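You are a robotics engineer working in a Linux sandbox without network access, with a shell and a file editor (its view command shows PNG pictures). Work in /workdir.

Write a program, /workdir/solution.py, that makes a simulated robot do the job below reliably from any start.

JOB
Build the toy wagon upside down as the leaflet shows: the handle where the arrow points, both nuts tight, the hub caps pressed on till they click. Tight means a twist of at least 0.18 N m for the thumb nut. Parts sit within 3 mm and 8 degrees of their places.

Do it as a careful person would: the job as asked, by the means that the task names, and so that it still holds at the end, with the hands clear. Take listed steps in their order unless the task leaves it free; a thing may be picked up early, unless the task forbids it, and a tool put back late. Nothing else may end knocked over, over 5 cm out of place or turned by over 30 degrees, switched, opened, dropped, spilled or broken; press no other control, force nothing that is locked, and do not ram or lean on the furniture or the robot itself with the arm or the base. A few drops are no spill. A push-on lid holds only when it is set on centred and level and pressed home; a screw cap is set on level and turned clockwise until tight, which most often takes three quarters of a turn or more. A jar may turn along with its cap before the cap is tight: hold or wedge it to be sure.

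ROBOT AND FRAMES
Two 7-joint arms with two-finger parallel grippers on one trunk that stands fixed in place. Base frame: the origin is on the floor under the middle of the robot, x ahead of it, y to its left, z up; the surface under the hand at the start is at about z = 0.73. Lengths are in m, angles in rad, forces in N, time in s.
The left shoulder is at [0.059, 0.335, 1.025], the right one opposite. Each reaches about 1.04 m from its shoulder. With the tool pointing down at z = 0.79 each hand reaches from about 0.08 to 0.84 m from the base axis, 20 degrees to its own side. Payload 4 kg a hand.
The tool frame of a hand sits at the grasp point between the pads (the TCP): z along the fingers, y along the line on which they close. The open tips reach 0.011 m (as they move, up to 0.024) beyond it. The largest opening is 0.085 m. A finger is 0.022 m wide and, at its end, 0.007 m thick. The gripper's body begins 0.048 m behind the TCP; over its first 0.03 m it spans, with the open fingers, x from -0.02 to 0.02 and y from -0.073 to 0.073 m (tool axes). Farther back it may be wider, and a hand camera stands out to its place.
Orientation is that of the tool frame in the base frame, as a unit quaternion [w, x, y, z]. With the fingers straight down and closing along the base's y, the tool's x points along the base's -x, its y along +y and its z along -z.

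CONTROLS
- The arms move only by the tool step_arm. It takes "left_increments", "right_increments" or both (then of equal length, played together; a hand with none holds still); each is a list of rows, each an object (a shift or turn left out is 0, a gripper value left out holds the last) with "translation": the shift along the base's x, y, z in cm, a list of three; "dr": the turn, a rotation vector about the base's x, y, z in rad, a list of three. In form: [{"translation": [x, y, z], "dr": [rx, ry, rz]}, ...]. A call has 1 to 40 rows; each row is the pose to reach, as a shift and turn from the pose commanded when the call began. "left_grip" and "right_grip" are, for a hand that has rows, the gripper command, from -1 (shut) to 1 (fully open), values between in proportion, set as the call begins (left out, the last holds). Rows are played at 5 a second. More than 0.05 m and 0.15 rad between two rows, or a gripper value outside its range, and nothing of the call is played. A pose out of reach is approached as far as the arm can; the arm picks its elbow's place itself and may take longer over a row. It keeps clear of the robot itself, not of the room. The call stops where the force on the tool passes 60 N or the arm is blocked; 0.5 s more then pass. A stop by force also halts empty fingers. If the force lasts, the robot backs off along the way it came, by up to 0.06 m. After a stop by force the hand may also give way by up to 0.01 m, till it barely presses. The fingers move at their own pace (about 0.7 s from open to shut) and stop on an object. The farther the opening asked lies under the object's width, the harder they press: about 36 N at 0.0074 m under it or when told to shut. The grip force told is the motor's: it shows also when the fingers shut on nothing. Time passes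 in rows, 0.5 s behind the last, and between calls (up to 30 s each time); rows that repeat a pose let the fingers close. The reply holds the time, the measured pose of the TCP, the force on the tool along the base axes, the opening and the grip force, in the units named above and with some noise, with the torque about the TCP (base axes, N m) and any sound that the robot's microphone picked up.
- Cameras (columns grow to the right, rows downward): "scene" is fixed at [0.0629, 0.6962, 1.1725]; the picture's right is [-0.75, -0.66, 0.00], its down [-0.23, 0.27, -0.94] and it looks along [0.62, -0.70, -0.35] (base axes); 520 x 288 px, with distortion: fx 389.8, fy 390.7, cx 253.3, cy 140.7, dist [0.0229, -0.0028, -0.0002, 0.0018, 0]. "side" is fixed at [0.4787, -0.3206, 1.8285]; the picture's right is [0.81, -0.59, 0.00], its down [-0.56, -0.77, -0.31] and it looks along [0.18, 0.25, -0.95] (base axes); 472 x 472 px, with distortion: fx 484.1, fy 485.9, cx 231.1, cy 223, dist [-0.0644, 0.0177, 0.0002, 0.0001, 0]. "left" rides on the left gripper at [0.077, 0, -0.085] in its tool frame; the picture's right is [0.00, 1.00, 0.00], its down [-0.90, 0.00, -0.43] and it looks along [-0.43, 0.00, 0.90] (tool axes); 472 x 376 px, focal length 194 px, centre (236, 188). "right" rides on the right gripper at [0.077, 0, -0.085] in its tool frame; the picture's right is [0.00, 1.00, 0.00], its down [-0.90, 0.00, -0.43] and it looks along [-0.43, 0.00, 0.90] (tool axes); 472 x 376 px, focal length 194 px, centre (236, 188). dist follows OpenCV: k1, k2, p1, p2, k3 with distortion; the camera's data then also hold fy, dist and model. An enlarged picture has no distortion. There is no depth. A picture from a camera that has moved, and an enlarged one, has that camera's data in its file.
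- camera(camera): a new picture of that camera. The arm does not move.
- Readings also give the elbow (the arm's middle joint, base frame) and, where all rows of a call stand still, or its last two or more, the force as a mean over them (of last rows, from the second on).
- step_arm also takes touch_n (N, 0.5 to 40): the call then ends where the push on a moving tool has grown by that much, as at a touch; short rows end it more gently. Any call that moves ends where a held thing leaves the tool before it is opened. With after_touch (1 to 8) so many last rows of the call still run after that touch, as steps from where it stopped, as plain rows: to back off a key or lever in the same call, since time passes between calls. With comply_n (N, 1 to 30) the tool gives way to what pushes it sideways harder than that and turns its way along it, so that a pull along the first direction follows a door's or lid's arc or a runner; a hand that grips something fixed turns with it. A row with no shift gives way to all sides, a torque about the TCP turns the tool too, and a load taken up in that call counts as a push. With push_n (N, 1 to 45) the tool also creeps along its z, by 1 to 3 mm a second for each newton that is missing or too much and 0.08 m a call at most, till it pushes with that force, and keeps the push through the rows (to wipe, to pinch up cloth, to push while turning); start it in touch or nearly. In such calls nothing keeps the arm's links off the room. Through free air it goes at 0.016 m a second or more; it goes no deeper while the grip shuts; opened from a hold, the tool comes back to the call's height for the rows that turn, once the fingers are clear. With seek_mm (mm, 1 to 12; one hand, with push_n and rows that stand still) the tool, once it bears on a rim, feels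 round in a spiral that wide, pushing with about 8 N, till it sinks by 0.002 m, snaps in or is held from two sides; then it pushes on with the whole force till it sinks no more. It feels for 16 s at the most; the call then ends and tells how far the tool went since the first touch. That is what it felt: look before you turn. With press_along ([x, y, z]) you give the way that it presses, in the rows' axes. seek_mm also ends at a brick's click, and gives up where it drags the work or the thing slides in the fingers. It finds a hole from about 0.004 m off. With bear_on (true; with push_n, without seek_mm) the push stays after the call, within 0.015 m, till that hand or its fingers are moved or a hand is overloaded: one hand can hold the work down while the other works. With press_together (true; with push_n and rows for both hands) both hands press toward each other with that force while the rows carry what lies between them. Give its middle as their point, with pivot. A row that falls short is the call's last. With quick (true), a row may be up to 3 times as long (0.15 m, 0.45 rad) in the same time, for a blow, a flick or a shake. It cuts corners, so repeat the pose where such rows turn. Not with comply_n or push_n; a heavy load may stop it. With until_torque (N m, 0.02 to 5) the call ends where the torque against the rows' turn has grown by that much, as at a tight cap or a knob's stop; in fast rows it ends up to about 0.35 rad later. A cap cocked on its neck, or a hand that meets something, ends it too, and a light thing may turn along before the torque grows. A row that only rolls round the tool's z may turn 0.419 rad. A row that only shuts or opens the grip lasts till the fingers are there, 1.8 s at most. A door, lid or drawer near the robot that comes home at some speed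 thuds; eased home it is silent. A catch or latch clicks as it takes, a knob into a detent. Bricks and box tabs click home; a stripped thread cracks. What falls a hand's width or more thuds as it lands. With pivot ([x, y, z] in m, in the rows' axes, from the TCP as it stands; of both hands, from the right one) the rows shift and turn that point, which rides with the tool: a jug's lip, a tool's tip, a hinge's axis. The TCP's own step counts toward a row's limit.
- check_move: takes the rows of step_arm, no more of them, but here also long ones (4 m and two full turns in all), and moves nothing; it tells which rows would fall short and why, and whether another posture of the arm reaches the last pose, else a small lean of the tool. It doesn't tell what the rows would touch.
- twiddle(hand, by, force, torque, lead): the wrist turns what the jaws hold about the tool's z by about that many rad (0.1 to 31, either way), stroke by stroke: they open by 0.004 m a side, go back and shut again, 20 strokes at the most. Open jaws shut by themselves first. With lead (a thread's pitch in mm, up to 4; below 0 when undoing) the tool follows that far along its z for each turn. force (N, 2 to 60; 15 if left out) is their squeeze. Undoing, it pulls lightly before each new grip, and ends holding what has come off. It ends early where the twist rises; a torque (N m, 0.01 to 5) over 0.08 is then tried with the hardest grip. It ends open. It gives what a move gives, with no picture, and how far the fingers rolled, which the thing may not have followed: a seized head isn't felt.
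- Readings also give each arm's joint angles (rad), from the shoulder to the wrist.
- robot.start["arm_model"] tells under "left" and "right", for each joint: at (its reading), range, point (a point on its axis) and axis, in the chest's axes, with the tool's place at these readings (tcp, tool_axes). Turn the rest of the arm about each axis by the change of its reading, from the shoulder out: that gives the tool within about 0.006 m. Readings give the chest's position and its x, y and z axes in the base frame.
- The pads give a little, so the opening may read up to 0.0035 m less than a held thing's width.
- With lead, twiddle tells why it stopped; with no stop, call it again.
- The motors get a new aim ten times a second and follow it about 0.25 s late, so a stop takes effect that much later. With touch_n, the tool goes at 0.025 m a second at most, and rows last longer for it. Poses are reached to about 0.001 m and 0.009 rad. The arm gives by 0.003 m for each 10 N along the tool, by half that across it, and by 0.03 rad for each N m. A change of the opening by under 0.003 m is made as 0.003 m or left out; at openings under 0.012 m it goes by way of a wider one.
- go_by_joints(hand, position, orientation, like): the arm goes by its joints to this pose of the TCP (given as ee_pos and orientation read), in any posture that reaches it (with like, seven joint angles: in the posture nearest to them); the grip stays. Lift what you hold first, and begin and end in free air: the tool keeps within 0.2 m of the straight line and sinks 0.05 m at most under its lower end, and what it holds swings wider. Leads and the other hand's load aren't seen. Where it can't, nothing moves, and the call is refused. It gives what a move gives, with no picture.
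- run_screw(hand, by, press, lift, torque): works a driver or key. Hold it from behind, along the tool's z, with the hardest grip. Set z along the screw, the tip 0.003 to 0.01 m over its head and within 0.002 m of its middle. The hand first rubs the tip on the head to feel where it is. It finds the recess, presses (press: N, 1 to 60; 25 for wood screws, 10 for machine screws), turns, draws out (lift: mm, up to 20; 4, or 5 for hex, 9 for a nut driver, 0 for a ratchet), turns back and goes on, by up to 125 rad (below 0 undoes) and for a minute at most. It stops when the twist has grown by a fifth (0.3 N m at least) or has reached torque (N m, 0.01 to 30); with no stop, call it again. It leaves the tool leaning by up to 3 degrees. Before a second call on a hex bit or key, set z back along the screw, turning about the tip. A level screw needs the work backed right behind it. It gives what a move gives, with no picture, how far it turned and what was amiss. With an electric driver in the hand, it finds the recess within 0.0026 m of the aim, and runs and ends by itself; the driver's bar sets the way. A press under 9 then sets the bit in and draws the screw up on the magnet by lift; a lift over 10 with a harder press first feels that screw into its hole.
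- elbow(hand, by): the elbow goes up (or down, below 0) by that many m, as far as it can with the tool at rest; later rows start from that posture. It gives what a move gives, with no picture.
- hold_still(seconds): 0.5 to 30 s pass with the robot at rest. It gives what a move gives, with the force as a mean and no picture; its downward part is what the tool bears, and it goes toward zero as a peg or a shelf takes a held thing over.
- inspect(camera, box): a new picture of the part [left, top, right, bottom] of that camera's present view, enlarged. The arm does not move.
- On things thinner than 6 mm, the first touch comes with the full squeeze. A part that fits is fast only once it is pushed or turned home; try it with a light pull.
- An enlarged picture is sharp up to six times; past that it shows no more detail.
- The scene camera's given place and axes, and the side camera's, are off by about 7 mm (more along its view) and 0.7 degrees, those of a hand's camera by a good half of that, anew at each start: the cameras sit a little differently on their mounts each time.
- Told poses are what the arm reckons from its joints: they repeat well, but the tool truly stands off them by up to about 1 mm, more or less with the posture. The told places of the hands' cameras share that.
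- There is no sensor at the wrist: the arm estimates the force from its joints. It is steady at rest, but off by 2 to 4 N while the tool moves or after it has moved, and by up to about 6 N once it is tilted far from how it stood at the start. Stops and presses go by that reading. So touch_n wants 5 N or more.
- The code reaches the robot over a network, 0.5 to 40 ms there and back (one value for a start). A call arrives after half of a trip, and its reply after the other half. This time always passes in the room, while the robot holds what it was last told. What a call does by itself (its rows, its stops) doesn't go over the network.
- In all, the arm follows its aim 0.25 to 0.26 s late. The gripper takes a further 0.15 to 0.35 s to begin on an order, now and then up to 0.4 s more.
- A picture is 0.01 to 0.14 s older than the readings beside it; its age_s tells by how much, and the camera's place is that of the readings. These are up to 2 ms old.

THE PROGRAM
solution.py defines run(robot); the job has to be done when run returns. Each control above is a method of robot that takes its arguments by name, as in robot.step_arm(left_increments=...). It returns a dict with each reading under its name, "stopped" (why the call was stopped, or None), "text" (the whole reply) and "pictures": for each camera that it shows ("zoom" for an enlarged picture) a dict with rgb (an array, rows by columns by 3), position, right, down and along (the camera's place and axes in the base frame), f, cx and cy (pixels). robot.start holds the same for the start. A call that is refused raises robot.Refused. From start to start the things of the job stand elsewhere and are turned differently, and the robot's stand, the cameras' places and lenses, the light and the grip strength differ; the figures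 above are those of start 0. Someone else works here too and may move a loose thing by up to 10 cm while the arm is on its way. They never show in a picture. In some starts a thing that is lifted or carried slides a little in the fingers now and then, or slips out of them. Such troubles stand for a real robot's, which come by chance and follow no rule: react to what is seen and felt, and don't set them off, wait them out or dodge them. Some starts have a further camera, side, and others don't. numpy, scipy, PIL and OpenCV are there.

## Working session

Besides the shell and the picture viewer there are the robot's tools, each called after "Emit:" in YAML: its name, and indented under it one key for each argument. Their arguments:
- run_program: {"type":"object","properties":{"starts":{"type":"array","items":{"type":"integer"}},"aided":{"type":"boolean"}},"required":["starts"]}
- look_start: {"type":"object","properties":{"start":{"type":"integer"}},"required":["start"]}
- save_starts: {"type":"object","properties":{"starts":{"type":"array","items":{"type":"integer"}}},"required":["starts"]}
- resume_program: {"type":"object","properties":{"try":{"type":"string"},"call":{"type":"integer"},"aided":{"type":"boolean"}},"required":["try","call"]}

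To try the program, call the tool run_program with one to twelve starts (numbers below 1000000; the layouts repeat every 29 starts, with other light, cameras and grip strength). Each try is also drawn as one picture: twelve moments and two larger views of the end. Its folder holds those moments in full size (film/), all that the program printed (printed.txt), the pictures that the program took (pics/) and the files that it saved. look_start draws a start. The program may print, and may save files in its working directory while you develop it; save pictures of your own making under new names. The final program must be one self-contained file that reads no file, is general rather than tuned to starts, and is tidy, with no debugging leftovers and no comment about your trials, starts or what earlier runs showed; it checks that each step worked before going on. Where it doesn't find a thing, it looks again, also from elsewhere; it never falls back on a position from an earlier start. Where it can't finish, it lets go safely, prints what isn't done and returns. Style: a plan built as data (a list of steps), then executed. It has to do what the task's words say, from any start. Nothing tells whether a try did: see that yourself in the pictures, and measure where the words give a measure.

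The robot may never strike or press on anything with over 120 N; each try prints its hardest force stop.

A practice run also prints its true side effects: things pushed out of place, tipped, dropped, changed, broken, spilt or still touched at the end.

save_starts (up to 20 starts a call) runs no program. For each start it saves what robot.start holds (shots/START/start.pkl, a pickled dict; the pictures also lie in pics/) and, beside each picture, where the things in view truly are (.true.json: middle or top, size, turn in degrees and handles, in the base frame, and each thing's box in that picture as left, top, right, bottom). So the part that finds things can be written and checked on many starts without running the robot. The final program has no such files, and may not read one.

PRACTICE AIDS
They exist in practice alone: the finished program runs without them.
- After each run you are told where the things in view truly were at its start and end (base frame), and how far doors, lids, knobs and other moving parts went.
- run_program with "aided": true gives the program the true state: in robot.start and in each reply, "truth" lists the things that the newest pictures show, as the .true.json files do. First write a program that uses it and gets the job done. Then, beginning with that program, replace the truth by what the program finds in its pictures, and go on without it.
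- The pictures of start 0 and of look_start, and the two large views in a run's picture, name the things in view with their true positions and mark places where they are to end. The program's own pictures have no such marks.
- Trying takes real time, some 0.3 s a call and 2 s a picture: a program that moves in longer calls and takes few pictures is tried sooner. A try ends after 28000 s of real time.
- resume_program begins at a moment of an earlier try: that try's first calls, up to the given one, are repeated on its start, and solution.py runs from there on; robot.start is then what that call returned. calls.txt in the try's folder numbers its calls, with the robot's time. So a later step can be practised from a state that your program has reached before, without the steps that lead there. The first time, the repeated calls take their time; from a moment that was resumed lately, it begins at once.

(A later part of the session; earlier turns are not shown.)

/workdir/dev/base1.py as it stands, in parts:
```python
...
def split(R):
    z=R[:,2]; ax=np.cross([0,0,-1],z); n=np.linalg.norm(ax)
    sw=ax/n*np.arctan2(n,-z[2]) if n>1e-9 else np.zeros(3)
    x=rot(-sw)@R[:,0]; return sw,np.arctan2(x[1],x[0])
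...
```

Emit:
run_program:
  starts: [88,89,90,91,92,93,95,96,97,98,99,100]
  aided: true

```text
start 88: the program ran to its end; ended at 1517 s after 754 calls; force stops 0; side effects: tw hub3 on the floor; picture: runs/027_start88/film.png
truly, at the start (base frame, m): wagon bed middle [0.685, 0.045, 0.778], turned -86.0 degrees; axle beam middle [0.548, 0.211, 0.747], turned -91.0 degrees; wagon wheel middle [0.712, 0.331, 0.764], turned 173.0 degrees; wagon wheel middle [0.704, 0.265, 0.764], turned 173.0 degrees; thick washer middle [0.808, -0.214, 0.74], turned -82.0 degrees; axle beam middle [0.597, -0.187, 0.747], turned -85.0 degrees; wagon wheel middle [0.741, -0.141, 0.764], turned -3.0 degrees; wagon wheel middle [0.738, -0.207, 0.764], turned -3.0 degrees; thick washer middle [0.815, -0.263, 0.74], turned -82.0 degrees; wagon handle middle [0.817, 0.253, 0.736], turned 7.0 degrees; hub cap middle [0.628, 0.15, 0.739], turned -115.0 degrees; hub cap middle [0.718, 0.192, 0.739], turned -110.0 degrees; thumb nut middle [0.612, -0.368, 0.737], turned -84.0 degrees; hub cap middle [0.554, -0.07, 0.739], turned -56.0 degrees; hub cap middle [0.648, -0.23, 0.739], turned -56.0 degrees; thumb nut middle [0.704, -0.306, 0.737], turned -55.0 degrees
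truly, at the end (base frame, m): wagon bed middle [0.599, -0.009, 0.778], turned -85.0 degrees; axle beam middle [0.529, -0.015, 0.787], turned -85.0 degrees; wagon wheel middle [0.662, 0.071, 0.787], turned 5.0 degrees; wagon wheel middle [0.523, 0.058, 0.787], turned 5.0 degrees; thick washer middle [0.669, -0.003, 0.816], turned -69.0 degrees; axle beam middle [0.669, -0.002, 0.787], turned -85.0 degrees; wagon wheel middle [0.675, -0.075, 0.787], turned -175.0 degrees; wagon wheel middle [0.535, -0.088, 0.787], turned -175.0 degrees; thick washer middle [0.529, -0.015, 0.802], turned 48.0 degrees; wagon handle middle [0.74, 0.002, 0.798], turned -87.0 degrees; hub cap middle [0.556, 0.183, 0.739], turned 91.0 degrees; hub cap middle [0.521, 0.077, 0.788], turned 5.0 degrees; thumb nut middle [0.669, -0.003, 0.829], turned -59.0 degrees; hub cap middle [0.537, -0.108, 0.788], turned -175.0 degrees; hub cap middle [-1.227, 0.614, 0.009], turned 153.0 degrees; thumb nut middle [0.529, -0.015, 0.817], turned -48.0 degrees
Trouble with the front left cap: no hand can take the cap the right way.
Trouble with the front right cap: no hand can take the cap the right way.

start 89: the program ran to its end; ended at 897 s after 658 calls; force stops 0; side effects: none; picture: runs/027_start89/film.png
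truly, at the start (base frame, m): wagon bed middle [0.677, 0.002, 0.778], turned -83.0 degrees; axle beam middle [0.586, 0.297, 0.747], turned -97.0 degrees; wagon wheel middle [0.713, 0.29, 0.764], turned -178.0 degrees; wagon wheel middle [0.715, 0.224, 0.764], turned -178.0 degrees; thick washer middle [0.836, -0.135, 0.74], turned -88.0 degrees; axle beam middle [0.551, -0.223, 0.747], turned -89.0 degrees; wagon wheel middle [0.741, -0.207, 0.764], turned 4.0 degrees; wagon wheel middle [0.746, -0.273, 0.764], turned 4.0 degrees; thick washer middle [0.839, -0.185, 0.74], turned -88.0 degrees; wagon handle middle [0.8, 0.207, 0.736], turned 3.0 degrees; hub cap middle [0.556, 0.149, 0.739], turned -127.0 degrees; hub cap middle [0.53, 0.282, 0.739], turned -115.0 degrees; thumb nut middle [0.632, -0.327, 0.737], turned -97.0 degrees; hub cap middle [0.731, -0.127, 0.739], turned -91.0 degrees; hub cap middle [0.663, -0.192, 0.739], turned -53.0 degrees; thumb nut middle [0.819, -0.315, 0.737], turned -57.0 degrees
truly, at the end (base frame, m): wagon bed middle [0.601, -0.02, 0.778], turned -87.0 degrees; axle beam middle [0.633, 0.097, 0.769], turned -98.0 degrees; wagon wheel middle [0.713, 0.29, 0.764], turned -178.0 degrees; wagon wheel middle [0.527, 0.048, 0.787], turned -177.0 degrees; thick washer middle [0.531, -0.025, 0.802], turned -59.0 degrees; axle beam middle [0.531, -0.025, 0.787], turned -87.0 degrees; wagon wheel middle [0.535, -0.098, 0.787], turned 3.0 degrees; wagon wheel middle [0.746, -0.273, 0.764], turned 4.0 degrees; thick washer middle [0.839, -0.185, 0.74], turned -88.0 degrees; wagon handle middle [0.8, 0.207, 0.736], turned 3.0 degrees; hub cap middle [0.526, 0.068, 0.788], turned 3.0 degrees; hub cap middle [0.53, 0.282, 0.739],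 turned -115.0 degrees; thumb nut middle [0.531, -0.024, 0.817], turned -14.0 degrees; hub cap middle [0.65, -0.26, 0.739], turned -91.0 degrees; hub cap middle [0.536, -0.118, 0.788], turned -177.0 degrees; thumb nut middle [0.819, -0.315, 0.737], turned -57.0 degrees
Trouble with the front beam: the beam is not where it was seen.

start 90: the program ran to its end; ended at 721 s after 479 calls; force stops 0; side effects: none; picture: runs/027_start90/film.png
truly, at the start (base frame, m): wagon bed middle [0.675, -0.025, 0.778], turned -78.0 degrees; axle beam middle [0.522, 0.243, 0.747], turned -98.0 degrees; wagon wheel middle [0.706, 0.256, 0.764], turned -161.0 degrees; wagon wheel middle [0.727, 0.193, 0.764], turned -161.0 degrees; thick washer middle [0.846, -0.208, 0.74], turned -101.0 degrees; axle beam middle [0.546, -0.293, 0.747], turned -86.0 degrees; wagon wheel middle [0.74, -0.181, 0.764], turned -3.0 degrees; wagon wheel middle [0.737, -0.247, 0.764], turned -3.0 degrees; thick washer middle [0.836, -0.257, 0.74], turned -101.0 degrees; wagon handle middle [0.824, 0.281, 0.736], turned -3.0 degrees; hub cap middle [0.594, 0.089, 0.739], turned -52.0 degrees; hub cap middle [0.573, 0.232, 0.739], turned -64.0 degrees; thumb nut middle [0.596, -0.382, 0.737], turned -113.0 degrees; hub cap middle [0.623, -0.206, 0.739], turned -72.0 degrees; hub cap middle [0.564, -0.16, 0.739], turned -120.0 degrees; thumb nut middle [0.808, -0.327, 0.737], turned -72.0 degrees
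truly, at the end (base frame, m): wagon bed middle [0.6, -0.01, 0.778], turned -87.0 degrees; axle beam middle [0.552, 0.117, 0.742], turned -153.0 degrees; wagon wheel middle [0.706, 0.256, 0.764], turned -161.0 degrees; wagon wheel middle [0.526, 0.058, 0.787], turned -176.0 degrees; thick washer middle [0.53, -0.015, 0.802], turned -60.0 degrees; axle beam middle [0.53, -0.015, 0.787], turned -86.0 degrees; wagon wheel middle [0.535, -0.088, 0.787], turned -176.0 degrees; wagon wheel middle [0.737, -0.247, 0.764], turned -3.0 degrees; thick washer middle [0.836, -0.257, 0.74], turned -101.0 degrees; wagon handle middle [0.824, 0.281, 0.736], turned -3.0 degrees; hub cap middle [0.67, 0.067, 0.739], turned -89.0 degrees; hub cap middle [0.524, 0.078, 0.788], turned -176.0 degrees; thumb nut middle [0.53, -0.014, 0.817], turned -33.0 degrees; hub cap middle [0.536, -0.108, 0.788], turned -176.0 degrees; hub cap middle [0.638, -0.249, 0.739], turned 114.0 degrees; thumb nut middle [0.808, -0.327, 0.737], turned -72.0 degrees
Trouble with the front beam: no hand can take the beam the right way.

start 91: the program ran to its end; ended at 1632 s after 1044 calls; force stops 0; side effects: none; picture: runs/027_start91/film.png
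truly, at the start (base frame, m): wagon bed middle [0.68, -0.023, 0.778], turned -128.0 degrees; axle beam middle [0.526, 0.283, 0.747], turned -89.0 degrees; wagon wheel middle [0.744, 0.224, 0.764], turned 166.0 degrees; wagon wheel middle [0.728, 0.16, 0.764], turned 166.0 degrees; thick washer middle [0.84, -0.247, 0.74], turned -85.0 degrees; axle beam middle [0.516, -0.26, 0.747], turned -84.0 degrees; wagon wheel middle [0.706, -0.21, 0.764], turned 8.0 degrees; wagon wheel middle [0.715, -0.275, 0.764], turned 8.0 degrees; thick washer middle [0.844, -0.297, 0.74], turned -85.0 degrees; wagon handle middle [0.829, 0.196, 0.736], turned 1.0 degrees; hub cap middle [0.652, 0.209, 0.739], turned -95.0 degrees; hub cap middle [0.638, 0.31, 0.739], turned -94.0 degrees; thumb nut middle [0.655, -0.397, 0.737], turned -105.0 degrees; hub cap middle [0.624, -0.178, 0.739], turned -56.0 degrees; hub cap middle [0.645, -0.292, 0.739], turned -109.0 degrees; thumb nut middle [0.781, -0.325, 0.737], turned -74.0 degrees
truly, at the end (base frame, m): wagon bed middle [0.601, -0.021, 0.778], turned -96.0 degrees; axle beam middle [0.67, -0.027, 0.787], turned -96.0 degrees; wagon wheel middle [0.678, 0.046, 0.787], turned -6.0 degrees; wagon wheel middle [0.538, 0.058, 0.787], turned 175.0 degrees; thick washer middle [0.671, -0.028, 0.816], turned -63.0 degrees; axle beam middle [0.531, -0.015, 0.787], turned -95.0 degrees; wagon wheel middle [0.525, -0.087, 0.787], turned -5.0 degrees; wagon wheel middle [0.663, -0.1, 0.787], turned -6.0 degrees; thick washer middle [0.531, -0.015, 0.802], turned -28.0 degrees; wagon handle middle [0.741, -0.035, 0.798], turned -96.0 degrees; hub cap middle [0.54, 0.078, 0.788], turned -5.0 degrees; hub cap middle [0.68, 0.065, 0.788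], turned -6.0 degrees; thumb nut middle [0.531, -0.014, 0.817], turned -28.0 degrees; hub cap middle [0.495, -0.193, 0.741], turned 129.0 degrees; hub cap middle [0.523, -0.107, 0.788], turned -5.0 degrees; thumb nut middle [0.67, -0.057, 0.807], turned 0.0 degrees
Trouble with the front nut: no nut is in sight.
Trouble with the front right cap: no hand can take the cap the right way.

start 92: the program ran to its end; ended at 2484 s after 1538 calls; force stops 1, the hardest at 71 N; side effects: tw hub2 on the floor; picture: runs/027_start92/film.png
truly, at the start (base frame, m): wagon bed middle [0.671, 0.016, 0.778], turned -124.0 degrees; axle beam middle [0.542, 0.237, 0.747], turned -100.0 degrees; wagon wheel middle [0.739, 0.251, 0.764], turned 164.0 degrees; wagon wheel middle [0.72, 0.188, 0.764], turned 164.0 degrees; thick washer middle [0.932, -0.169, 0.74], turned -105.0 degrees; axle beam middle [0.573, -0.307, 0.747], turned -108.0 degrees; wagon wheel middle [0.736, -0.19, 0.764], turned 1.0 degrees; wagon wheel middle [0.737, -0.256, 0.764], turned 1.0 degrees; thick washer middle [0.919, -0.217, 0.74], turned -105.0 degrees; wagon handle middle [0.897, 0.232, 0.736], turned -3.0 degrees; hub cap middle [0.654, 0.186, 0.739], turned -89.0 degrees; hub cap middle [0.598, 0.225, 0.739], turned -122.0 degrees; thumb nut middle [0.643, -0.359, 0.737], turned -76.0 degrees; hub cap middle [0.741, -0.128, 0.739], turned -89.0 degrees; hub cap middle [0.59, -0.162, 0.739], turned -89.0 degrees; thumb nut middle [0.791, -0.339, 0.737], turned -120.0 degrees
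truly, at the end (base frame, m): wagon bed middle [0.569, -0.04, 0.778], turned -97.0 degrees; axle beam middle [0.5, -0.033, 0.787], turned -96.0 degrees; wagon wheel middle [0.647, 0.024, 0.787], turned -7.0 degrees; wagon wheel middle [0.508, 0.042, 0.787], turned -7.0 degrees; thick washer middle [0.5, -0.033, 0.802], turned -38.0 degrees; axle beam middle [0.639, -0.049, 0.787], turned -96.0 degrees; wagon wheel middle [0.491, -0.106, 0.787], turned 174.0 degrees; wagon wheel middle [0.699, -0.102, 0.757], turned 27.0 degrees; thick washer middle [0.918, -0.217, 0.74], turned -105.0 degrees; wagon handle middle [0.765, 0.046, 0.736], turned -67.0 degrees; hub cap middle [0.591, 0.185, 0.741], turned 81.0 degrees; hub cap middle [0.51, 0.06, 0.788], turned -7.0 degrees; thumb nut middle [0.5, -0.032, 0.817], turned 91.0 degrees; hub cap middle [-0.225, 0.564, 0.011], turned -142.0 degrees; hub cap middle [0.489, -0.125, 0.788], turned -7.0 degrees; thumb nut middle [0.791, -0.339, 0.737], turned -120.0 degrees
Trouble with the front handle: no handle is in sight.
Trouble with the front right wheel: the beam is not where it was seen.
Trouble with the front left cap: no hand can take the cap the right way.

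start 93: the program ran to its end; ended at 697 s after 444 calls; force stops 0; side effects: none; picture: runs/027_start93/film.png
truly, at the start (base frame, m): wagon bed middle [0.647, -0.034, 0.778], turned -87.0 degrees; axle beam middle [0.53, 0.186, 0.747], turned -76.0 degrees; wagon wheel middle [0.707, 0.235, 0.764], turned 176.0 degrees; wagon wheel middle [0.703, 0.169, 0.764], turned 176.0 degrees; thick washer middle [0.822, -0.168, 0.74], turned -97.0 degrees; axle beam middle [0.553, -0.265, 0.747], turned -103.0 degrees; wagon wheel middle [0.724, -0.218, 0.764], turned 18.0 degrees; wagon wheel middle [0.745, -0.281, 0.764], turned 18.0 degrees; thick washer middle [0.816, -0.218, 0.74], turned -97.0 degrees; wagon handle middle [0.8, 0.16, 0.736], turned 4.0 degrees; hub cap middle [0.604, 0.089, 0.739], turned -85.0 degrees; hub cap middle [0.756, 0.306, 0.739], turned -78.0 degrees; thumb nut middle [0.608, -0.367, 0.737], turned -104.0 degrees; hub cap middle [0.682, -0.15, 0.739], turned -104.0 degrees; hub cap middle [0.523, -0.149, 0.739], turned -60.0 degrees; thumb nut middle [0.674, -0.401, 0.737], turned -58.0 degrees
truly, at the end (base frame, m): wagon bed middle [0.601, -0.018, 0.778], turned -91.0 degrees; axle beam middle [0.552, 0.118, 0.742], turned -30.0 degrees; wagon wheel middle [0.707, 0.235, 0.764], turned 176.0 degrees; wagon wheel middle [0.531, 0.055, 0.787], turned 179.0 degrees; thick washer middle [0.53, -0.018, 0.802], turned -84.0 degrees; axle beam middle [0.53, -0.018, 0.787], turned -91.0 degrees; wagon wheel middle [0.529, -0.091, 0.787], turned -1.0 degrees; wagon wheel middle [0.745, -0.281, 0.764], turned 18.0 degrees; thick washer middle [0.816, -0.218, 0.74], turned -97.0 degrees; wagon handle middle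 [0.8, 0.16, 0.736], turned 4.0 degrees; hub cap middle [0.531, 0.075, 0.788], turned 179.0 degrees; hub cap middle [0.756, 0.306, 0.739], turned -78.0 degrees; thumb nut middle [0.531, -0.017, 0.817], turned -21.0 degrees; hub cap middle [0.529, -0.111, 0.788], turned -1.0 degrees; hub cap middle [0.551, -0.262, 0.741], turned 106.0 degrees; thumb nut middle [0.674, -0.401, 0.737], turned -58.0 degrees
Trouble with the front beam: no hand can take the beam the right way.

start 95: the program ran to its end; ended at 685 s after 432 calls; force stops 0; side effects: none; picture: runs/027_start95/film.png
truly, at the start (base frame, m): wagon bed middle [0.645, -0.02, 0.778], turned -96.0 degrees; axle beam middle [0.584, 0.152, 0.747], turned -112.0 degrees; wagon wheel middle [0.731, 0.24, 0.764], turned -177.0 degrees; wagon wheel middle [0.735, 0.174, 0.764], turned -177.0 degrees; thick washer middle [0.865, -0.196, 0.74], turned -71.0 degrees; axle beam middle [0.561, -0.243, 0.747], turned -93.0 degrees; wagon wheel middle [0.742, -0.227, 0.764], turned -31.0 degrees; wagon wheel middle [0.708, -0.284, 0.764], turned -31.0 degrees; thick washer middle [0.881, -0.243, 0.74], turned -71.0 degrees; wagon handle middle [0.861, 0.111, 0.736], turned 13.0 degrees; hub cap middle [0.763, 0.101, 0.739], turned -114.0 degrees; hub cap middle [0.576, 0.297, 0.739], turned -115.0 degrees; thumb nut middle [0.613, -0.367, 0.737], turned -121.0 degrees; hub cap middle [0.713, -0.159, 0.739], turned -95.0 degrees; hub cap middle [0.629, -0.24, 0.739], turned -58.0 degrees; thumb nut middle [0.709, -0.39, 0.737], turned -82.0 degrees
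truly, at the end (base frame, m): wagon bed middle [0.599, -0.009, 0.778], turned -93.0 degrees; axle beam middle [0.799, 0.02, 0.742], turned -121.0 degrees; wagon wheel middle [0.732, 0.24, 0.764], turned -176.0 degrees; wagon wheel middle [0.534, 0.067, 0.787], turned 176.0 degrees; thick washer middle [0.529, -0.006, 0.802], turned 66.0 degrees; axle beam middle [0.529, -0.006, 0.787], turned -94.0 degrees; wagon wheel middle [0.525, -0.079, 0.787], turned 176.0 degrees; wagon wheel middle [0.708, -0.284, 0.764], turned -31.0 degrees; thick washer middle [0.881, -0.243, 0.74], turned -71.0 degrees; wagon handle middle [0.863, 0.112, 0.736], turned 14.0 degrees; hub cap middle [0.536, 0.087, 0.788], turned -4.0 degrees; hub cap middle [0.576, 0.297, 0.739], turned -115.0 degrees; thumb nut middle [0.529, -0.005, 0.817], turned -44.0 degrees; hub cap middle [0.523, -0.099, 0.788], turned 176.0 degrees; hub cap middle [0.54, -0.246, 0.741], turned -74.0 degrees; thumb nut middle [0.709, -0.39, 0.737], turned -82.0 degrees
Trouble with the front beam: no hand can take the beam the right way.

start 96: the program ran to its end; ended at 2213 s after 1459 calls; force stops 0; side effects: none; picture: runs/027_start96/film.png
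truly, at the start (base frame, m): wagon bed middle [0.643, 0.004, 0.778], turned -91.0 degrees; axle beam middle [0.595, 0.241, 0.747], turned -82.0 degrees; wagon wheel middle [0.713, 0.274, 0.764], turned -174.0 degrees; wagon wheel middle [0.72, 0.208, 0.764], turned -174.0 degrees; thick washer middle [0.827, -0.076, 0.74], turned -124.0 degrees; axle beam middle [0.535, -0.249, 0.747], turned -97.0 degrees; wagon wheel middle [0.733, -0.195, 0.764], turned 3.0 degrees; wagon wheel middle [0.736, -0.261, 0.764], turned 3.0 degrees; thick washer middle [0.799, -0.117, 0.74], turned -124.0 degrees; wagon handle middle [0.832, 0.272, 0.736], turned 20.0 degrees; hub cap middle [0.71, 0.105, 0.739], turned -121.0 degrees; hub cap middle [0.656, 0.138, 0.739], turned -108.0 degrees; thumb nut middle [0.594, -0.254, 0.737], turned -58.0 degrees; hub cap middle [0.597, -0.154, 0.739], turned -68.0 degrees; hub cap middle [0.609, -0.308, 0.739], turned -84.0 degrees; thumb nut middle [0.608, -0.396, 0.737], turned -115.0 degrees
truly, at the end (base frame, m): wagon bed middle [0.601, -0.013, 0.778], turned -89.0 degrees; axle beam middle [0.671, -0.011, 0.787], turned -89.0 degrees; wagon wheel middle [0.67, 0.062, 0.787], turned 1.0 degrees; wagon wheel middle [0.531, 0.059, 0.787], turned -179.0 degrees; thick washer middle [0.65, -0.199, 0.732], turned -105.0 degrees; axle beam middle [0.532, -0.014, 0.787], turned -90.0 degrees; wagon wheel middle [0.532, -0.088, 0.787], turned 1.0 degrees; wagon wheel middle [0.672, -0.084, 0.787], turned 1.0 degrees; thick washer middle [0.532, -0.014, 0.802], turned -105.0 degrees; wagon handle middle [0.74, -0.03, 0.811], turned -104.0 degrees; hub cap middle [0.531, 0.079, 0.788], turned 0.0 degrees; hub cap middle [0.645, 0.15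, 0.741], turned 2.0 degrees; thumb nut middle [0.532, -0.014, 0.817], turned 18.0 degrees; hub cap middle [0.532, -0.107, 0.788], turned -179.0 degrees; hub cap middle [0.563, -0.091, 0.741], turned 23.0 degrees; thumb nut middle [0.608, -0.396, 0.737], turned -115.0 degrees
Trouble with the front handle: no handle is in sight.
Trouble with the front left cap: no hand can take the cap the right way.
Trouble with the front right cap: no hand can take the cap the right way.

start 97: the program ran to its end; ended at 1463 s after 895 calls; force stops 0; side effects: none; picture: runs/027_start97/film.png
truly, at the start (base frame, m): wagon bed middle [0.656, -0.041, 0.778], turned -107.0 degrees; axle beam middle [0.595, 0.302, 0.747], turned -83.0 degrees; wagon wheel middle [0.74, 0.319, 0.764], turned 173.0 degrees; wagon wheel middle [0.732, 0.253, 0.764], turned 173.0 degrees; thick washer middle [0.841, -0.182, 0.74], turned -62.0 degrees; axle beam middle [0.587, -0.254, 0.747], turned -85.0 degrees; wagon wheel middle [0.708, -0.203, 0.764], turned 4.0 degrees; wagon wheel middle [0.712, -0.269, 0.764], turned 4.0 degrees; thick washer middle [0.864, -0.226, 0.74], turned -62.0 degrees; wagon handle middle [0.869, 0.158, 0.736], turned 33.0 degrees; hub cap middle [0.635, 0.148, 0.739], turned -60.0 degrees; hub cap middle [0.644, 0.257, 0.739], turned -95.0 degrees; thumb nut middle [0.652, -0.37, 0.737], turned -98.0 degrees; hub cap middle [0.53, -0.167, 0.739], turned -66.0 degrees; hub cap middle [0.649, -0.253, 0.739], turned -70.0 degrees; thumb nut middle [0.792, -0.342, 0.737], turned -119.0 degrees
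truly, at the end (base frame, m): wagon bed middle [0.599, -0.011, 0.778], turned -94.0 degrees; axle beam middle [0.668, -0.016, 0.787], turned -94.0 degrees; wagon wheel middle [0.684, 0.149, 0.739], turned -108.0 degrees; wagon wheel middle [0.534, 0.065, 0.787], turned 176.0 degrees; thick washer middle [0.529, -0.008, 0.802], turned 67.0 degrees; axle beam middle [0.529, -0.008, 0.787], turned -94.0 degrees; wagon wheel middle [0.525, -0.08, 0.787], turned -4.0 degrees; wagon wheel middle [0.664, -0.089, 0.787], turned -4.0 degrees; thick washer middle [0.669, -0.015, 0.816], turned 59.0 degrees; wagon handle middle [0.74, -0.019, 0.798], turned -93.0 degrees; hub cap middle [0.663, -0.109, 0.788], turned 177.0 degrees; hub cap middle [0.535, 0.085, 0.788], turned -4.0 degrees; thumb nut middle [0.529, -0.007, 0.817], turned -22.0 degrees; hub cap middle [0.523, -0.1, 0.788], turned 177.0 degrees; hub cap middle [0.651, -0.198, 0.741], turned 159.0 degrees; thumb nut middle [0.669, -0.016, 0.829], turned 0.0 degrees
Trouble with the front left wheel: the right arm did not get to its pose.

start 98: the program ran to its end; ended at 1937 s after 1191 calls; force stops 0; side effects: none; picture: runs/027_start98/film.png
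truly, at the start (base frame, m): wagon bed middle [0.682, -0.03, 0.778], turned -90.0 degrees; axle beam middle [0.541, 0.161, 0.747], turned -105.0 degrees; wagon wheel middle [0.703, 0.209, 0.764], turned -176.0 degrees; wagon wheel middle [0.707, 0.144, 0.764], turned -176.0 degrees; thick washer middle [0.857, -0.075, 0.74], turned -82.0 degrees; axle beam middle [0.524, -0.247, 0.747], turned -100.0 degrees; wagon wheel middle [0.747, -0.185, 0.764], turned 0.0 degrees; wagon wheel middle [0.747, -0.251, 0.764], turned 0.0 degrees; thick washer middle [0.864, -0.124, 0.74], turned -82.0 degrees; wagon handle middle [0.822, 0.269, 0.736], turned -7.0 degrees; hub cap middle [0.604, 0.149, 0.739], turned -108.0 degrees; hub cap middle [0.673, 0.297, 0.739], turned -83.0 degrees; thumb nut middle [0.583, -0.306, 0.737], turned -110.0 degrees; hub cap middle [0.666, -0.217, 0.739], turned -119.0 degrees; hub cap middle [0.667, -0.175, 0.739], turned -90.0 degrees; thumb nut middle [0.833, -0.369, 0.737], turned -99.0 degrees
truly, at the end (base frame, m): wagon bed middle [0.598, -0.028, 0.778], turned -94.0 degrees; axle beam middle [0.528, -0.024, 0.787], turned -94.0 degrees; wagon wheel middle [0.672, 0.041, 0.787], turned -4.0 degrees; wagon wheel middle [0.532, 0.049, 0.787], turned -4.0 degrees; thick washer middle [0.771, -0.35, 0.732], turned -64.0 degrees; axle beam middle [0.667, -0.032, 0.787], turned -94.0 degrees; wagon wheel middle [0.523, -0.097, 0.787], turned 176.0 degrees; wagon wheel middle [0.662, -0.105, 0.787], turned -4.0 degrees; thick washer middle [0.528, -0.024, 0.802], turned -46.0 degrees; wagon handle middle [0.751, 0.031, 0.736], turned -97.0 degrees; hub cap middle [0.534, 0.069, 0.788], turned -4.0 degrees; hub cap middle [0.595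, 0.284, 0.741], turned 92.0 degrees; thumb nut middle [0.528, -0.023, 0.817], turned -45.0 degrees; hub cap middle [0.673, 0.06, 0.788], turned -4.0 degrees; hub cap middle [0.522, -0.117, 0.788], turned -4.0 degrees; thumb nut middle [0.833, -0.369, 0.737], turned -99.0 degrees
Trouble with the front handle: no handle is in sight.
Trouble with the front right cap: no hand can take the cap the right way.

start 99: the program ran to its end; ended at 1299 s after 660 calls; force stops 0; side effects: none; picture: runs/027_start99/film.png
truly, at the start (base frame, m): wagon bed middle [0.669, 0.021, 0.778], turned -117.0 degrees; axle beam middle [0.602, 0.283, 0.747], turned -86.0 degrees; wagon wheel middle [0.72, 0.325, 0.764], turned 176.0 degrees; wagon wheel middle [0.716, 0.259, 0.764], turned 176.0 degrees; thick washer middle [0.867, -0.177, 0.74], turned -107.0 degrees; axle beam middle [0.548, -0.273, 0.747], turned -98.0 degrees; wagon wheel middle [0.737, -0.225, 0.764], turned 8.0 degrees; wagon wheel middle [0.747, -0.29, 0.764], turned 8.0 degrees; thick washer middle [0.852, -0.225, 0.74], turned -107.0 degrees; wagon handle middle [0.847, 0.252, 0.736], turned 28.0 degrees; hub cap middle [0.697, 0.179, 0.739], turned -124.0 degrees; hub cap middle [0.539, 0.201, 0.739], turned -113.0 degrees; thumb nut middle [0.627, -0.361, 0.737], turned -104.0 degrees; hub cap middle [0.581, -0.158, 0.739], turned -125.0 degrees; hub cap middle [0.52, -0.172, 0.739], turned -106.0 degrees; thumb nut middle [0.682, -0.382, 0.737], turned -57.0 degrees
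truly, at the end (base frame, m): 
Trouble with the front right cap: no hand can take the cap the right way.

start 100: the simulator could not run this start; take another
```

```bash
cd /workdir; for d in runs/027_*; do echo "== ${d##*start}"; grep -n 'TROUBLE' $d/out.txt | grep -v "slipped out" | sed 's/TROUBLE //' | python3 -c "
import sys,re
last=None;n=0
for l in sys.stdin:
    no,t=l.strip().split(':',1)
    if t.startswith('LIES'):
        L=eval(t[5:]); t='   lies '+str([(c,a) for c,a in L if (a>3 and abs(c[2]-.764)>.002 and abs(c[2]-.7875)>.002)])
    if t==last: n+=1; continue
    if n: print('   x',n+1)
    n=0; last=t; print(no,t[:110])
"; done
```

```text
== 100
136 INJECTED drop of beam at [581.7 270.8 852.7]
145    lies []
251 INJECTED drop of washer at [529.3 -23.6 850.1]
260    lies []
383 INJECTED drop of wheel at [541.7 103.2 802.8]
393    lies [((0.545, 0.103, 0.759), 90)]
529 INJECTED drop of cap at [600.5 161.7 780. ]
539    lies [((0.598, 0.235, 0.741), 88)]
604 INJECTED drop of cap at [ 568.  -170.   781.4]
614    lies [((0.598, 0.235, 0.741), 88), ((0.605, -0.219, 0.741), 88)]
661 fit_part no hand can take the cap the right way
== 88
220 INJECTED drop of handle at [656.2 397.1 827.9]
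228    lies []
336 INJECTED drop of nut at [578.4 -98.  841.9]
344    lies []
416 INJECTED drop of wheel at [517.5 104.7 801.7]
426    lies [((0.521, 0.119, 0.759), 90)]
567 INJECTED drop of cap at [574.7 141.8 786.9]
578    lies [((0.556, 0.183, 0.739), 180)]
694 INJECTED drop of cap at [ 515.5  299.4 1040. ]
712    lies [((-1.227, 0.614, 0.009), 180), ((0.556, 0.183, 0.739), 180)]
716 fit_part no hand can take the cap the right way
   x 6
758 GAVE UP front left cap no hand can take the cap the right way
760 fit_part no hand can take the cap the right way
   x 7
808 GAVE UP front right cap no hand can take the cap the right way
== 89
132 INJECTED drop of beam at [669.7  -6.6 870.7]
140    lies [((0.632, 0.097, 0.769), 20)]
150 pick the beam is not where it was seen
   x 4
240 pick the beam lies otherwise than it seemed
271 pick the beam is not where it was seen
298 GAVE UP front beam the beam is not where it was seen
== 90
123 INJECTED drop of beam at [527.   24.1 858.9]
132    lies [((0.552, 0.117, 0.742), 90)]
164 fit_part no hand can take the beam the right way
   x 7
223 GAVE UP front beam no hand can take the beam the right way
262 INJECTED drop of nut at [ 572.9 -251.3  806.1]
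270    lies []
420 INJECTED drop of cap at [ 563.2 -167.1  780.2]
430    lies [((0.581, -0.224, 0.739), 180)]
439 pick the cap is not where it was seen
== 91
103 INJECTED drop of beam at [ 517.8 -263.5  854. ]
111    lies []
337 INJECTED drop of nut at [669.1 -59.3 868. ]
356    lies []
360 fit_part no nut is in sight
   x 3
419 fit_part no hand can take the nut the right way
439 fit_part no nut is in sight
   x 2
476 GAVE UP front nut no nut is in sight
621 line_up the beam is not where it was seen
629 INJECTED drop of wheel at [ 657.  -149.1  798.5]
651    lies [((0.642, -0.146, 0.759), 90)]
745 INJECTED drop of cap at [ 579.9 -173.1  786.2]
757    lies [((0.495, -0.193, 0.741), 88)]
766 pick the cap lies otherwise than it seemed
863 fit_part no hand can take the cap the right way
   x 7
997 GAVE UP front right cap no hand can take the cap the right way
== 92
172 INJECTED drop of handle at [717.8  -1.9 862.6]
197    lies [((0.765, 0.045, 0.759), 17)]
201 fit_part no handle is in sight
   x 6
346 GAVE UP front handle no handle is in sight
403 INJECTED drop of nut at [546.6 -71.7 846.9]
429    lies []
548 INJECTED drop of wheel at [ 519.7 -116.2  796.5]
577    lies [((0.523, -0.126, 0.759), 89)]
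598 line_up the beam is not where it was seen
   x 3
722 line_up the right arm did not get to its pose
   x 2
801 line_up the beam is not where it was seen
   x 18
1190 GAVE UP front right wheel the beam is not where it was seen
1207 INJECTED drop of cap at [605.7 164.8 784.3]
1225    lies [((0.591, 0.185, 0.741), 88)]
1352 INJECTED drop of cap at [ 514.6  299.5 1039.8]
1372    lies [((-0.226, 0.563, 0.011), 90), ((-0.225, 0.564, 0.011), 88), ((0.591, 0.185, 0.741), 88)]
1376 fit_part no hand can take the cap the right way
   x 6
1494 GAVE UP front left cap no hand can take the cap the right way
== 93
88 pick the cap is not where it was seen
141 INJECTED drop of beam at [528.7 -14.5 860.5]
150    lies [((0.552, 0.118, 0.742), 90)]
180 fit_part no hand can take the beam the right way
   x 7
228 GAVE UP front beam no hand can take the beam the right way
402 INJECTED drop of cap at [ 586.1 -227.   784.8]
413    lies [((0.551, -0.262, 0.741), 88)]
== 95
140 INJECTED drop of beam at [698.8  23.8 870.8]
148    lies [((0.799, 0.02, 0.742), 90)]
157 pick the beam lies otherwise than it seemed
166 fit_part no hand can take the beam the right way
   x 5
200 GAVE UP front beam no hand can take the beam the right way
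298 INJECTED drop of wheel at [ 583.8 -156.4  796.6]
308    lies [((0.567, -0.154, 0.759), 90)]
397 INJECTED drop of cap at [ 582.3 -204.3  785.4]
408    lies [((0.54, -0.246, 0.741), 88)]
== 96
185 INJECTED drop of handle at [706.6 -13.5 867.2]
209    lies [((0.741, -0.014, 0.812), 9)]
213 fit_part no handle is in sight
   x 6
344 GAVE UP front handle no handle is in sight
358 INJECTED drop of washer at [529.2 -18.5 849.9]
412    lies []
541 INJECTED drop of wheel at [ 530.4 -114.1  797.1]
567    lies [((0.534, -0.12, 0.758), 90)]
644 line_up the left arm did not get to its pose
714 line_up the right arm did not get to its pose
   x 2
794 INJECTED drop of cap at [627.4 140.9 782.7]
819    lies [((0.645, 0.15, 0.741), 88)]
984 INJECTED drop of cap at [588.5 -76.9 860.1]
1010    lies [((0.563, -0.091, 0.741), 88), ((0.645, 0.15, 0.741), 88)]
1014 fit_part no hand can take the cap the right way
   x 6
1157 GAVE UP front left cap no hand can take the cap the right way
1159 fit_part no hand can take the cap the right way
   x 7
1328 GAVE UP front right cap no hand can take the cap the right way
== 97
189 INJECTED drop of handle at [717.8   4.7 861.6]
199    lies [((0.769, 0.035, 0.757), 16)]
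211 pick the fingers did not close on the handle
   x 4
282 pick the handle is not where it was seen
427 INJECTED drop of nut at [665.9 -15.8 866.8]
435    lies []
541 INJECTED drop of wheel at [673.9 101.6 797.9]
551    lies []
573 set_down the right arm did not get to its pose
   x 6
735 GAVE UP front left wheel the right arm did not get to its pose
865 INJECTED drop of cap at [ 654.2 -203.3  787.6]
876    lies [((0.651, -0.198, 0.741), 88)]
== 98
151 pick the handle is not where it was seen
172 INJECTED drop of handle at [707.7 -28.1 866.2]
197    lies [((0.746, 0.079, 0.767), 24)]
201 fit_part no handle is in sight
   x 5
323 GAVE UP front handle no handle is in sight
425 INJECTED drop of wheel at [534.6 104.4 803.7]
451    lies [((0.531, 0.122, 0.759), 90)]
572 line_up the left arm did not get to its pose
   x 4
706 fit_part the front left wheel stuck 18 mm short
819 line_up the right arm did not get to its pose
   x 4
983 INJECTED drop of cap at [ 634.9 -181.   781.5]
993    lies []
1059 INJECTED drop of cap at [672.8 247.1 790.2]
1069    lies [((0.595, 0.284, 0.741), 88)]
1137 fit_part no hand can take the cap the right way
   x 7
1185 GAVE UP front right cap no hand can take the cap the right way
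== 99
153 INJECTED drop of handle at [784.  201.2 836.9]
161    lies []
202 INJECTED drop of washer at [ 729.6 -111.3  834.3]
210    lies []
376 INJECTED drop of wheel at [ 520.4 -118.7  798. ]
389    lies [((0.503, -0.117, 0.759), 90)]
581 INJECTED drop of cap at [686.9 149.7 790. ]
592    lies []
666 fit_part no hand can take the cap the right way
   x 7
714 GAVE UP front right cap no hand can take the cap the right way
```

```bash
cd /workdir && sed -n 624,644p runs/027_start96/out.txt | sed 's/  */ /g' | cut -c1-190; echo; sed -n 555,573p runs/027_start97/out.txt | sed 's/  */ /g' | cut -c1-190; echo;  sed -n 603,622p runs/027_start91/out.txt | sed 's/  */ /g' | cut -c1-190; grep -c "left the tool" runs/027*/out.txt; grep -c "INJECTED" runs/027*/out.txt;  grep -c "slipped out" runs/027*/out.txt
```

```text
 #692 884s g 2 l [713.5 272.7 772.9] F [-1.3 1. 1.9] sw 0.2 q 0.2 1.1 1.3 w 78.4/0 
 #693 886s g 6 l [714.5 273.1 773.4] F [-0.2 1.1 0.7] sw 0.2 q 0.2 1.1 1.3 w 57.7/37 {'left_grip': np.float64(-1.0)} 
 #694 887s g 4 l [714.4 272.8 793.2] F [-1.4 1.7 -0.6] sw 0.2 q 0.2 1.2 1.3 w 57.7/37 
 #695 890s g 6 r [ 515.1 -300.2 1039.4] F [ 0.3 -1.9 2.4] sw 0.0 q 0.1 0.7 -0.2 w 0.0/28 {'right_grip': np.float64(-1.0)} 
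 #696 894s g 16 r [ 672.5 -129.9 830.4] F [-1.6 0.2 1.7] sw -0.0 q -0.1 1.2 -1.8 w 0.0/28 
 #697 895s g 3 r [ 672.5 -130. 800.6] F [-0.6 1. 1.2] sw -0.0 q -0.1 1.1 -1.8 w 0.0/27 
 #698 896s g 4 r [ 672.5 -121.4 800.3] F [0.6 0. 0.4] sw -0.1 q -0.1 1.1 -1.8 w 0.0/28 
line_up [#698 cpu 227 real 1647]
 #699 897s g 2 l [714. 272.4 803.7] F [-1.4 1.8 0. ] sw 0.2 q 0.2 1.2 1.3 w 57.7/36 
 #700 899s g 6 l [669.7 108.4 802.8] F [-0.1 2.1 1.5] sw 0.2 q 0.2 1.2 1.1 w 57.7/37 
 #701 900s g 2 l [670.7 108.7 796.9] F [-1.5 1.4 1.6] sw 0.2 q 0.2 1.2 1.1 w 57.7/37 
 #702 903s g 13 l [ 670.1 108.7 1027.2] F [-0.4 1.4 0.9] sw 0.3 q 0.2 1.8 1.2 w 57.7/37 
 #703 904s g 3 l [ 681. 86.3 1026.7] F [-1.2 1.2 1.4] sw 1.0 q 0.2 2.0 1.2 w 57.7/37 {'left hand out of reach, approached as far as the arm can': 'row 1 (row 1: joint 4 at its end (1 is at t
 #704 905s g elbow l [ 681.2 86.5 1027.1] F [-1.3 1.3 1.5] sw 1.1 q 0.2 2.0 1.2 w 57.7/36 {'by': np.float64(0.15)} {'left hand out of reach, approached as far as the arm can': 'row 1'} 
 #705 906s g 3 l [ 681.2 85.3 1026.9] F [-1.4 1.3 1.4] sw 1.1 q 0.2 2.0 1.2 w 57.7/37 {'left hand out of reach, approached as far as the arm can': 'row 1 (row 1: joint 4 at its end (1 is at 
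 #706 907s g elbow l [ 681.3 85.4 1026.8] F [-1.5 1.2 1.4] sw 1.1 q 0.2 2.0 1.2 w 57.7/37 {'by': np.float64(0.15)} {'left hand out of reach, approached as far as the arm can': 'row 1'} 
 #707 907s g 3 l [ 681.6 84.9 1026.6] F [-0.9 1.3 0.8] sw 1.0 q 0.2 2.0 1.2 w 57.7/37 {'left hand out of reach, approached as far as the arm can': 'row 1 (row 1: joint 4 at its end (1 is at 
 #708 908s g elbow l [ 681.6 85. 1026.5] F [-0.9 1.4 0.8] sw 1.0 q 0.2 2.0 1.2 w 57.7/36 {'by': np.float64(0.15)} {'left hand out of reach, approached as far as the arm can': 'row 1'} 
 #709 909s g 3 l [ 682. 83.5 1026.2] F [-1.5 1.2 1.9] sw 0.9 q 0.2 2.0 1.2 w 57.7/36 {'left hand out of reach, approached as far as the arm can': 'row 1 (row 1: joint 4 at its end (1 is at t
 #710 910s g elbow l [ 682. 83.5 1026.1] F [-1.4 1.2 1.8] sw 1.0 q 0.2 2.0 1.2 w 57.7/36 {'by': np.float64(0.15)} {'left hand out of reach, approached as far as the arm can': 'row 1'} 
TROUBLE line_up the left arm did not get to its pose

pick right wheel [ 714.1 -269. 760.8] [-1.51, -0.79, -0.0] -> [800. 170. 739.] [0.87, 0.78, -0.0] score 1.33 [#547 cpu 167 real 1463]
 #548 836s g 6 r [ 515.6 -300.3 1040.8] F [ 1.6 0.3 -1.8] sw -0.0 q 0.1 0.7 -0.1 w 78.5/0 {'right_grip': np.float64(0.84)} 
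 #549 840s g 19 r [ 714.4 -282.2 810.3] F [ 1.2 2.2 -1.2] sw 0.1 q -0.7 1.5 -1.1 w 78.5/0 
 fit66 pick wheel_edges sup 0.88 n 120 at [ 712.3 -268.4 764.3] d [-1.7 0.6 3.4] dr [-0.1 -0. -0. ]
 #551 843s g 12 r [ 712.8 -281.4 772.9] F [1.6 0.7 0.4] sw 0.1 q -0.7 1.4 -1.0 w 78.5/0 
 #552 844s g 2 r [ 713.8 -281.8 770. ] F [ 2.8 0.8 -0.8] sw 0.1 q -0.7 1.4 -1.0 w 78.5/0 
 #553 846s g 6 r [ 713.6 -281.7 769.7] F [ 2.6 1.5 -0.6] sw 0.1 q -0.7 1.4 -1.0 w 58.1/36 {'right_grip': np.float64(-1.0)} 
 #554 848s g 4 r [ 713.4 -281.8 789.6] F [ 0. 1.6 -0.9] sw 0.1 q -0.7 1.5 -1.1 w 58.1/36 
set_down [#554 cpu 167 real 1485]
 #555 850s g 5 r [ 713.2 -281.7 867.7] F [ 1.1 1.2 -1.4] sw 0.1 q -0.7 1.6 -1.1 w 58.1/36 
 #556 851s g 27 r [ 724.4 -217.9 868.1] F [ 1.7 0.9 -1. ] sw 0.6 q -0.6 1.9 -1.2 w 58.1/36 {'right hand out of reach, approached as far as the arm can': 'row 4 (row 4: joint 4 at its end (1 
 #557 852s g elbow r [ 723.9 -218.2 867.1] F [ 1.9 0.8 -1.7] sw 0.8 q -0.6 1.9 -1.2 w 58.1/36 {'by': np.float64(0.15)} {'right hand out of reach, approached as far as the arm can': 'row 1'} 
 #558 853s g 24 r [ 723.5 -212.7 866.6] F [ 1.8 2.7 -0.9] sw 0.6 q -0.6 1.9 -1.2 w 58.1/36 {'right hand out of reach, approached as far as the arm can': 'row 1 (row 1: joint 4 at its end (1 
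 #559 854s g elbow r [ 723.5 -212.8 866.9] F [ 1.8 2.6 -0.9] sw 0.6 q -0.6 1.9 -1.2 w 58.1/36 {'by': np.float64(0.15)} {'right hand out of reach, approached as far as the arm can': 'row 1'} 
 #560 855s g 23 r [ 722.4 -207.5 866.3] F [ 2. 1.2 -0.4] sw 0.2 q -0.6 1.9 -1.2 w 58.1/36 {'right hand out of reach, approached as far as the arm can': 'row 1 (row 1: joint 4 at its end (1 i
 #561 856s g elbow r [ 722.7 -207.5 866.2] F [ 1.1 1.4 -1. ] sw 0.3 q -0.6 1.9 -1.2 w 58.1/36 {'by': np.float64(0.15)} {'right hand out of reach, approached as far as the arm can': 'row 1'} 
 #562 857s g 23 r [ 722.7 -202.5 866.5] F [0.9 2.2 0.7] sw 0.5 q -0.6 1.9 -1.2 w 58.1/36 {'right hand out of reach, approached as far as the arm can': 'row 1 (row 1: joint 4 at its end (1 is
 #563 858s g elbow r [ 722.7 -202.4 866.7] F [0.9 2.3 0.7] sw 0.5 q -0.6 1.9 -1.2 w 58.1/36 {'by': np.float64(0.15)} {'right hand out of reach, approached as far as the arm can': 'row 1'} 
TROUBLE set_down the right arm did not get to its pose

review [#653 cpu 165 real 1550]
 exam16 front left wheel on=True sup 0.93 n 128 off [-0.3 -0.2 -0.5] [ 0.1 -0.1 -0. ]
fit_part front right wheel [#654 cpu 165 real 1551]
pick right wheel [ 718.4 -275.2 760.5] [1.71, 0.0, 0.0] -> [ 661.5 -102.3 788. ] [1.47, 0.0, -0.0] score 1.91 [#654 cpu 165 real 1551]
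 #655 890s g 6 r [ 514.9 -300. 1040. ] F [-2.6 2.4 2.2] sw 0.0 q 0.1 0.7 -0.2 w 78.1/0 {'right_grip': np.float64(0.84)} 
 #656 894s g 18 r [ 717.9 -275.3 814.3] F [-2. 2. 2.] sw 0.2 q 0.2 1.2 1.5 w 77.7/0 
 fit62 pick wheel_edges sup 0.99 n 137 at [ 716.3 -276.9 764.1] d [-2. -1.6 3.6] dr [0.1 0. 0.1]
 #658 897s g 12 r [ 716.8 -276.6 777.4] F [-1.6 1.2 3.8] sw 0.2 q 0.2 1.2 1.5 w 77.7/0 
 #659 898s g 3 r [ 716.5 -276.8 773.6] F [-1.9 2.1 3.7] sw 0.2 q 0.2 1.1 1.5 w 77.7/0 
 #660 900s g 6 r [ 716.5 -277.2 774.9] F [-1.1 1.6 5.3] sw 0.2 q 0.2 1.1 1.5 w 58.1/38 {'right_grip': np.float64(-1.0)} 
 #661 902s g 4 r [ 716.8 -277.6 793. ] F [0.1 2. 1.2] sw 0.2 q 0.2 1.2 1.5 w 58.1/39 
 #662 904s g 6 l [ 515. 299.9 1039.7] F [0.3 0.2 0.7] sw 0.0 q 0.1 0.7 -0.1 w 0.0/20 {'left_grip': np.float64(-1.0)} 
 #663 908s g 16 l [680.6 88. 830.2] F [-1. -1.7 -0.8] sw -0.2 q -0.2 1.3 -1.8 w 0.0/20 
 #664 909s g 3 l [681.2 87.9 801.2] F [-0.3 -1.8 -0.8] sw -0.2 q -0.2 1.2 -1.7 w 0.0/20 
 #665 910s g 3 l [680.3 80.3 799.7] F [-0.5 -0.3 -0.8] sw -0.2 q -0.2 1.2 -1.8 w 0.0/21 
line_up [#665 cpu 166 real 1579]
 #666 912s g 5 r [ 656.1 -149. 799.5] F [0.2 1.3 0. ] sw 0.2 q 0.2 1.1 1.1 w 58.1/38 
 fit63 line_up beam_edges sup 0.58 n 26 at [669. -31.6 770.1] d [ 0. -2.2 0.1] dr [-0. 0. 0.1]
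TROUBLE line_up the beam is not where it was seen
 #668 914s g 6 l [680.3 80.4 799.8] F [-0.6 -0.2 -0.8] sw -0.2 q -0.2 1.2 -1.8 w 0.0/21 {'left_grip': np.float64(-1.0)} 
runs/027_start100/out.txt:1
runs/027_start88/out.txt:1
runs/027_start89/out.txt:0
runs/027_start90/out.txt:0
runs/027_start91/out.txt:1
runs/027_start92/out.txt:2
runs/027_start93/out.txt:0
runs/027_start95/out.txt:1
runs/027_start96/out.txt:1
runs/027_start97/out.txt:4
runs/027_start98/out.txt:1
runs/027_start99/out.txt:1
runs/027_start100/out.txt:5
runs/027_start88/out.txt:5
runs/027_start89/out.txt:1
runs/027_start90/out.txt:3
runs/027_start91/out.txt:4
runs/027_start92/out.txt:5
runs/027_start93/out.txt:2
runs/027_start95/out.txt:3
runs/027_start96/out.txt:5
runs/027_start97/out.txt:4
runs/027_start98/out.txt:4
runs/027_start99/out.txt:4
runs/027_start100/out.txt:5
runs/027_start88/out.txt:5
runs/027_start89/out.txt:1
runs/027_start90/out.txt:3
runs/027_start91/out.txt:4
runs/027_start92/out.txt:5
runs/027_start93/out.txt:2
runs/027_start95/out.txt:3
runs/027_start96/out.txt:5
runs/027_start97/out.txt:4
runs/027_start98/out.txt:4
runs/027_start99/out.txt:4
```

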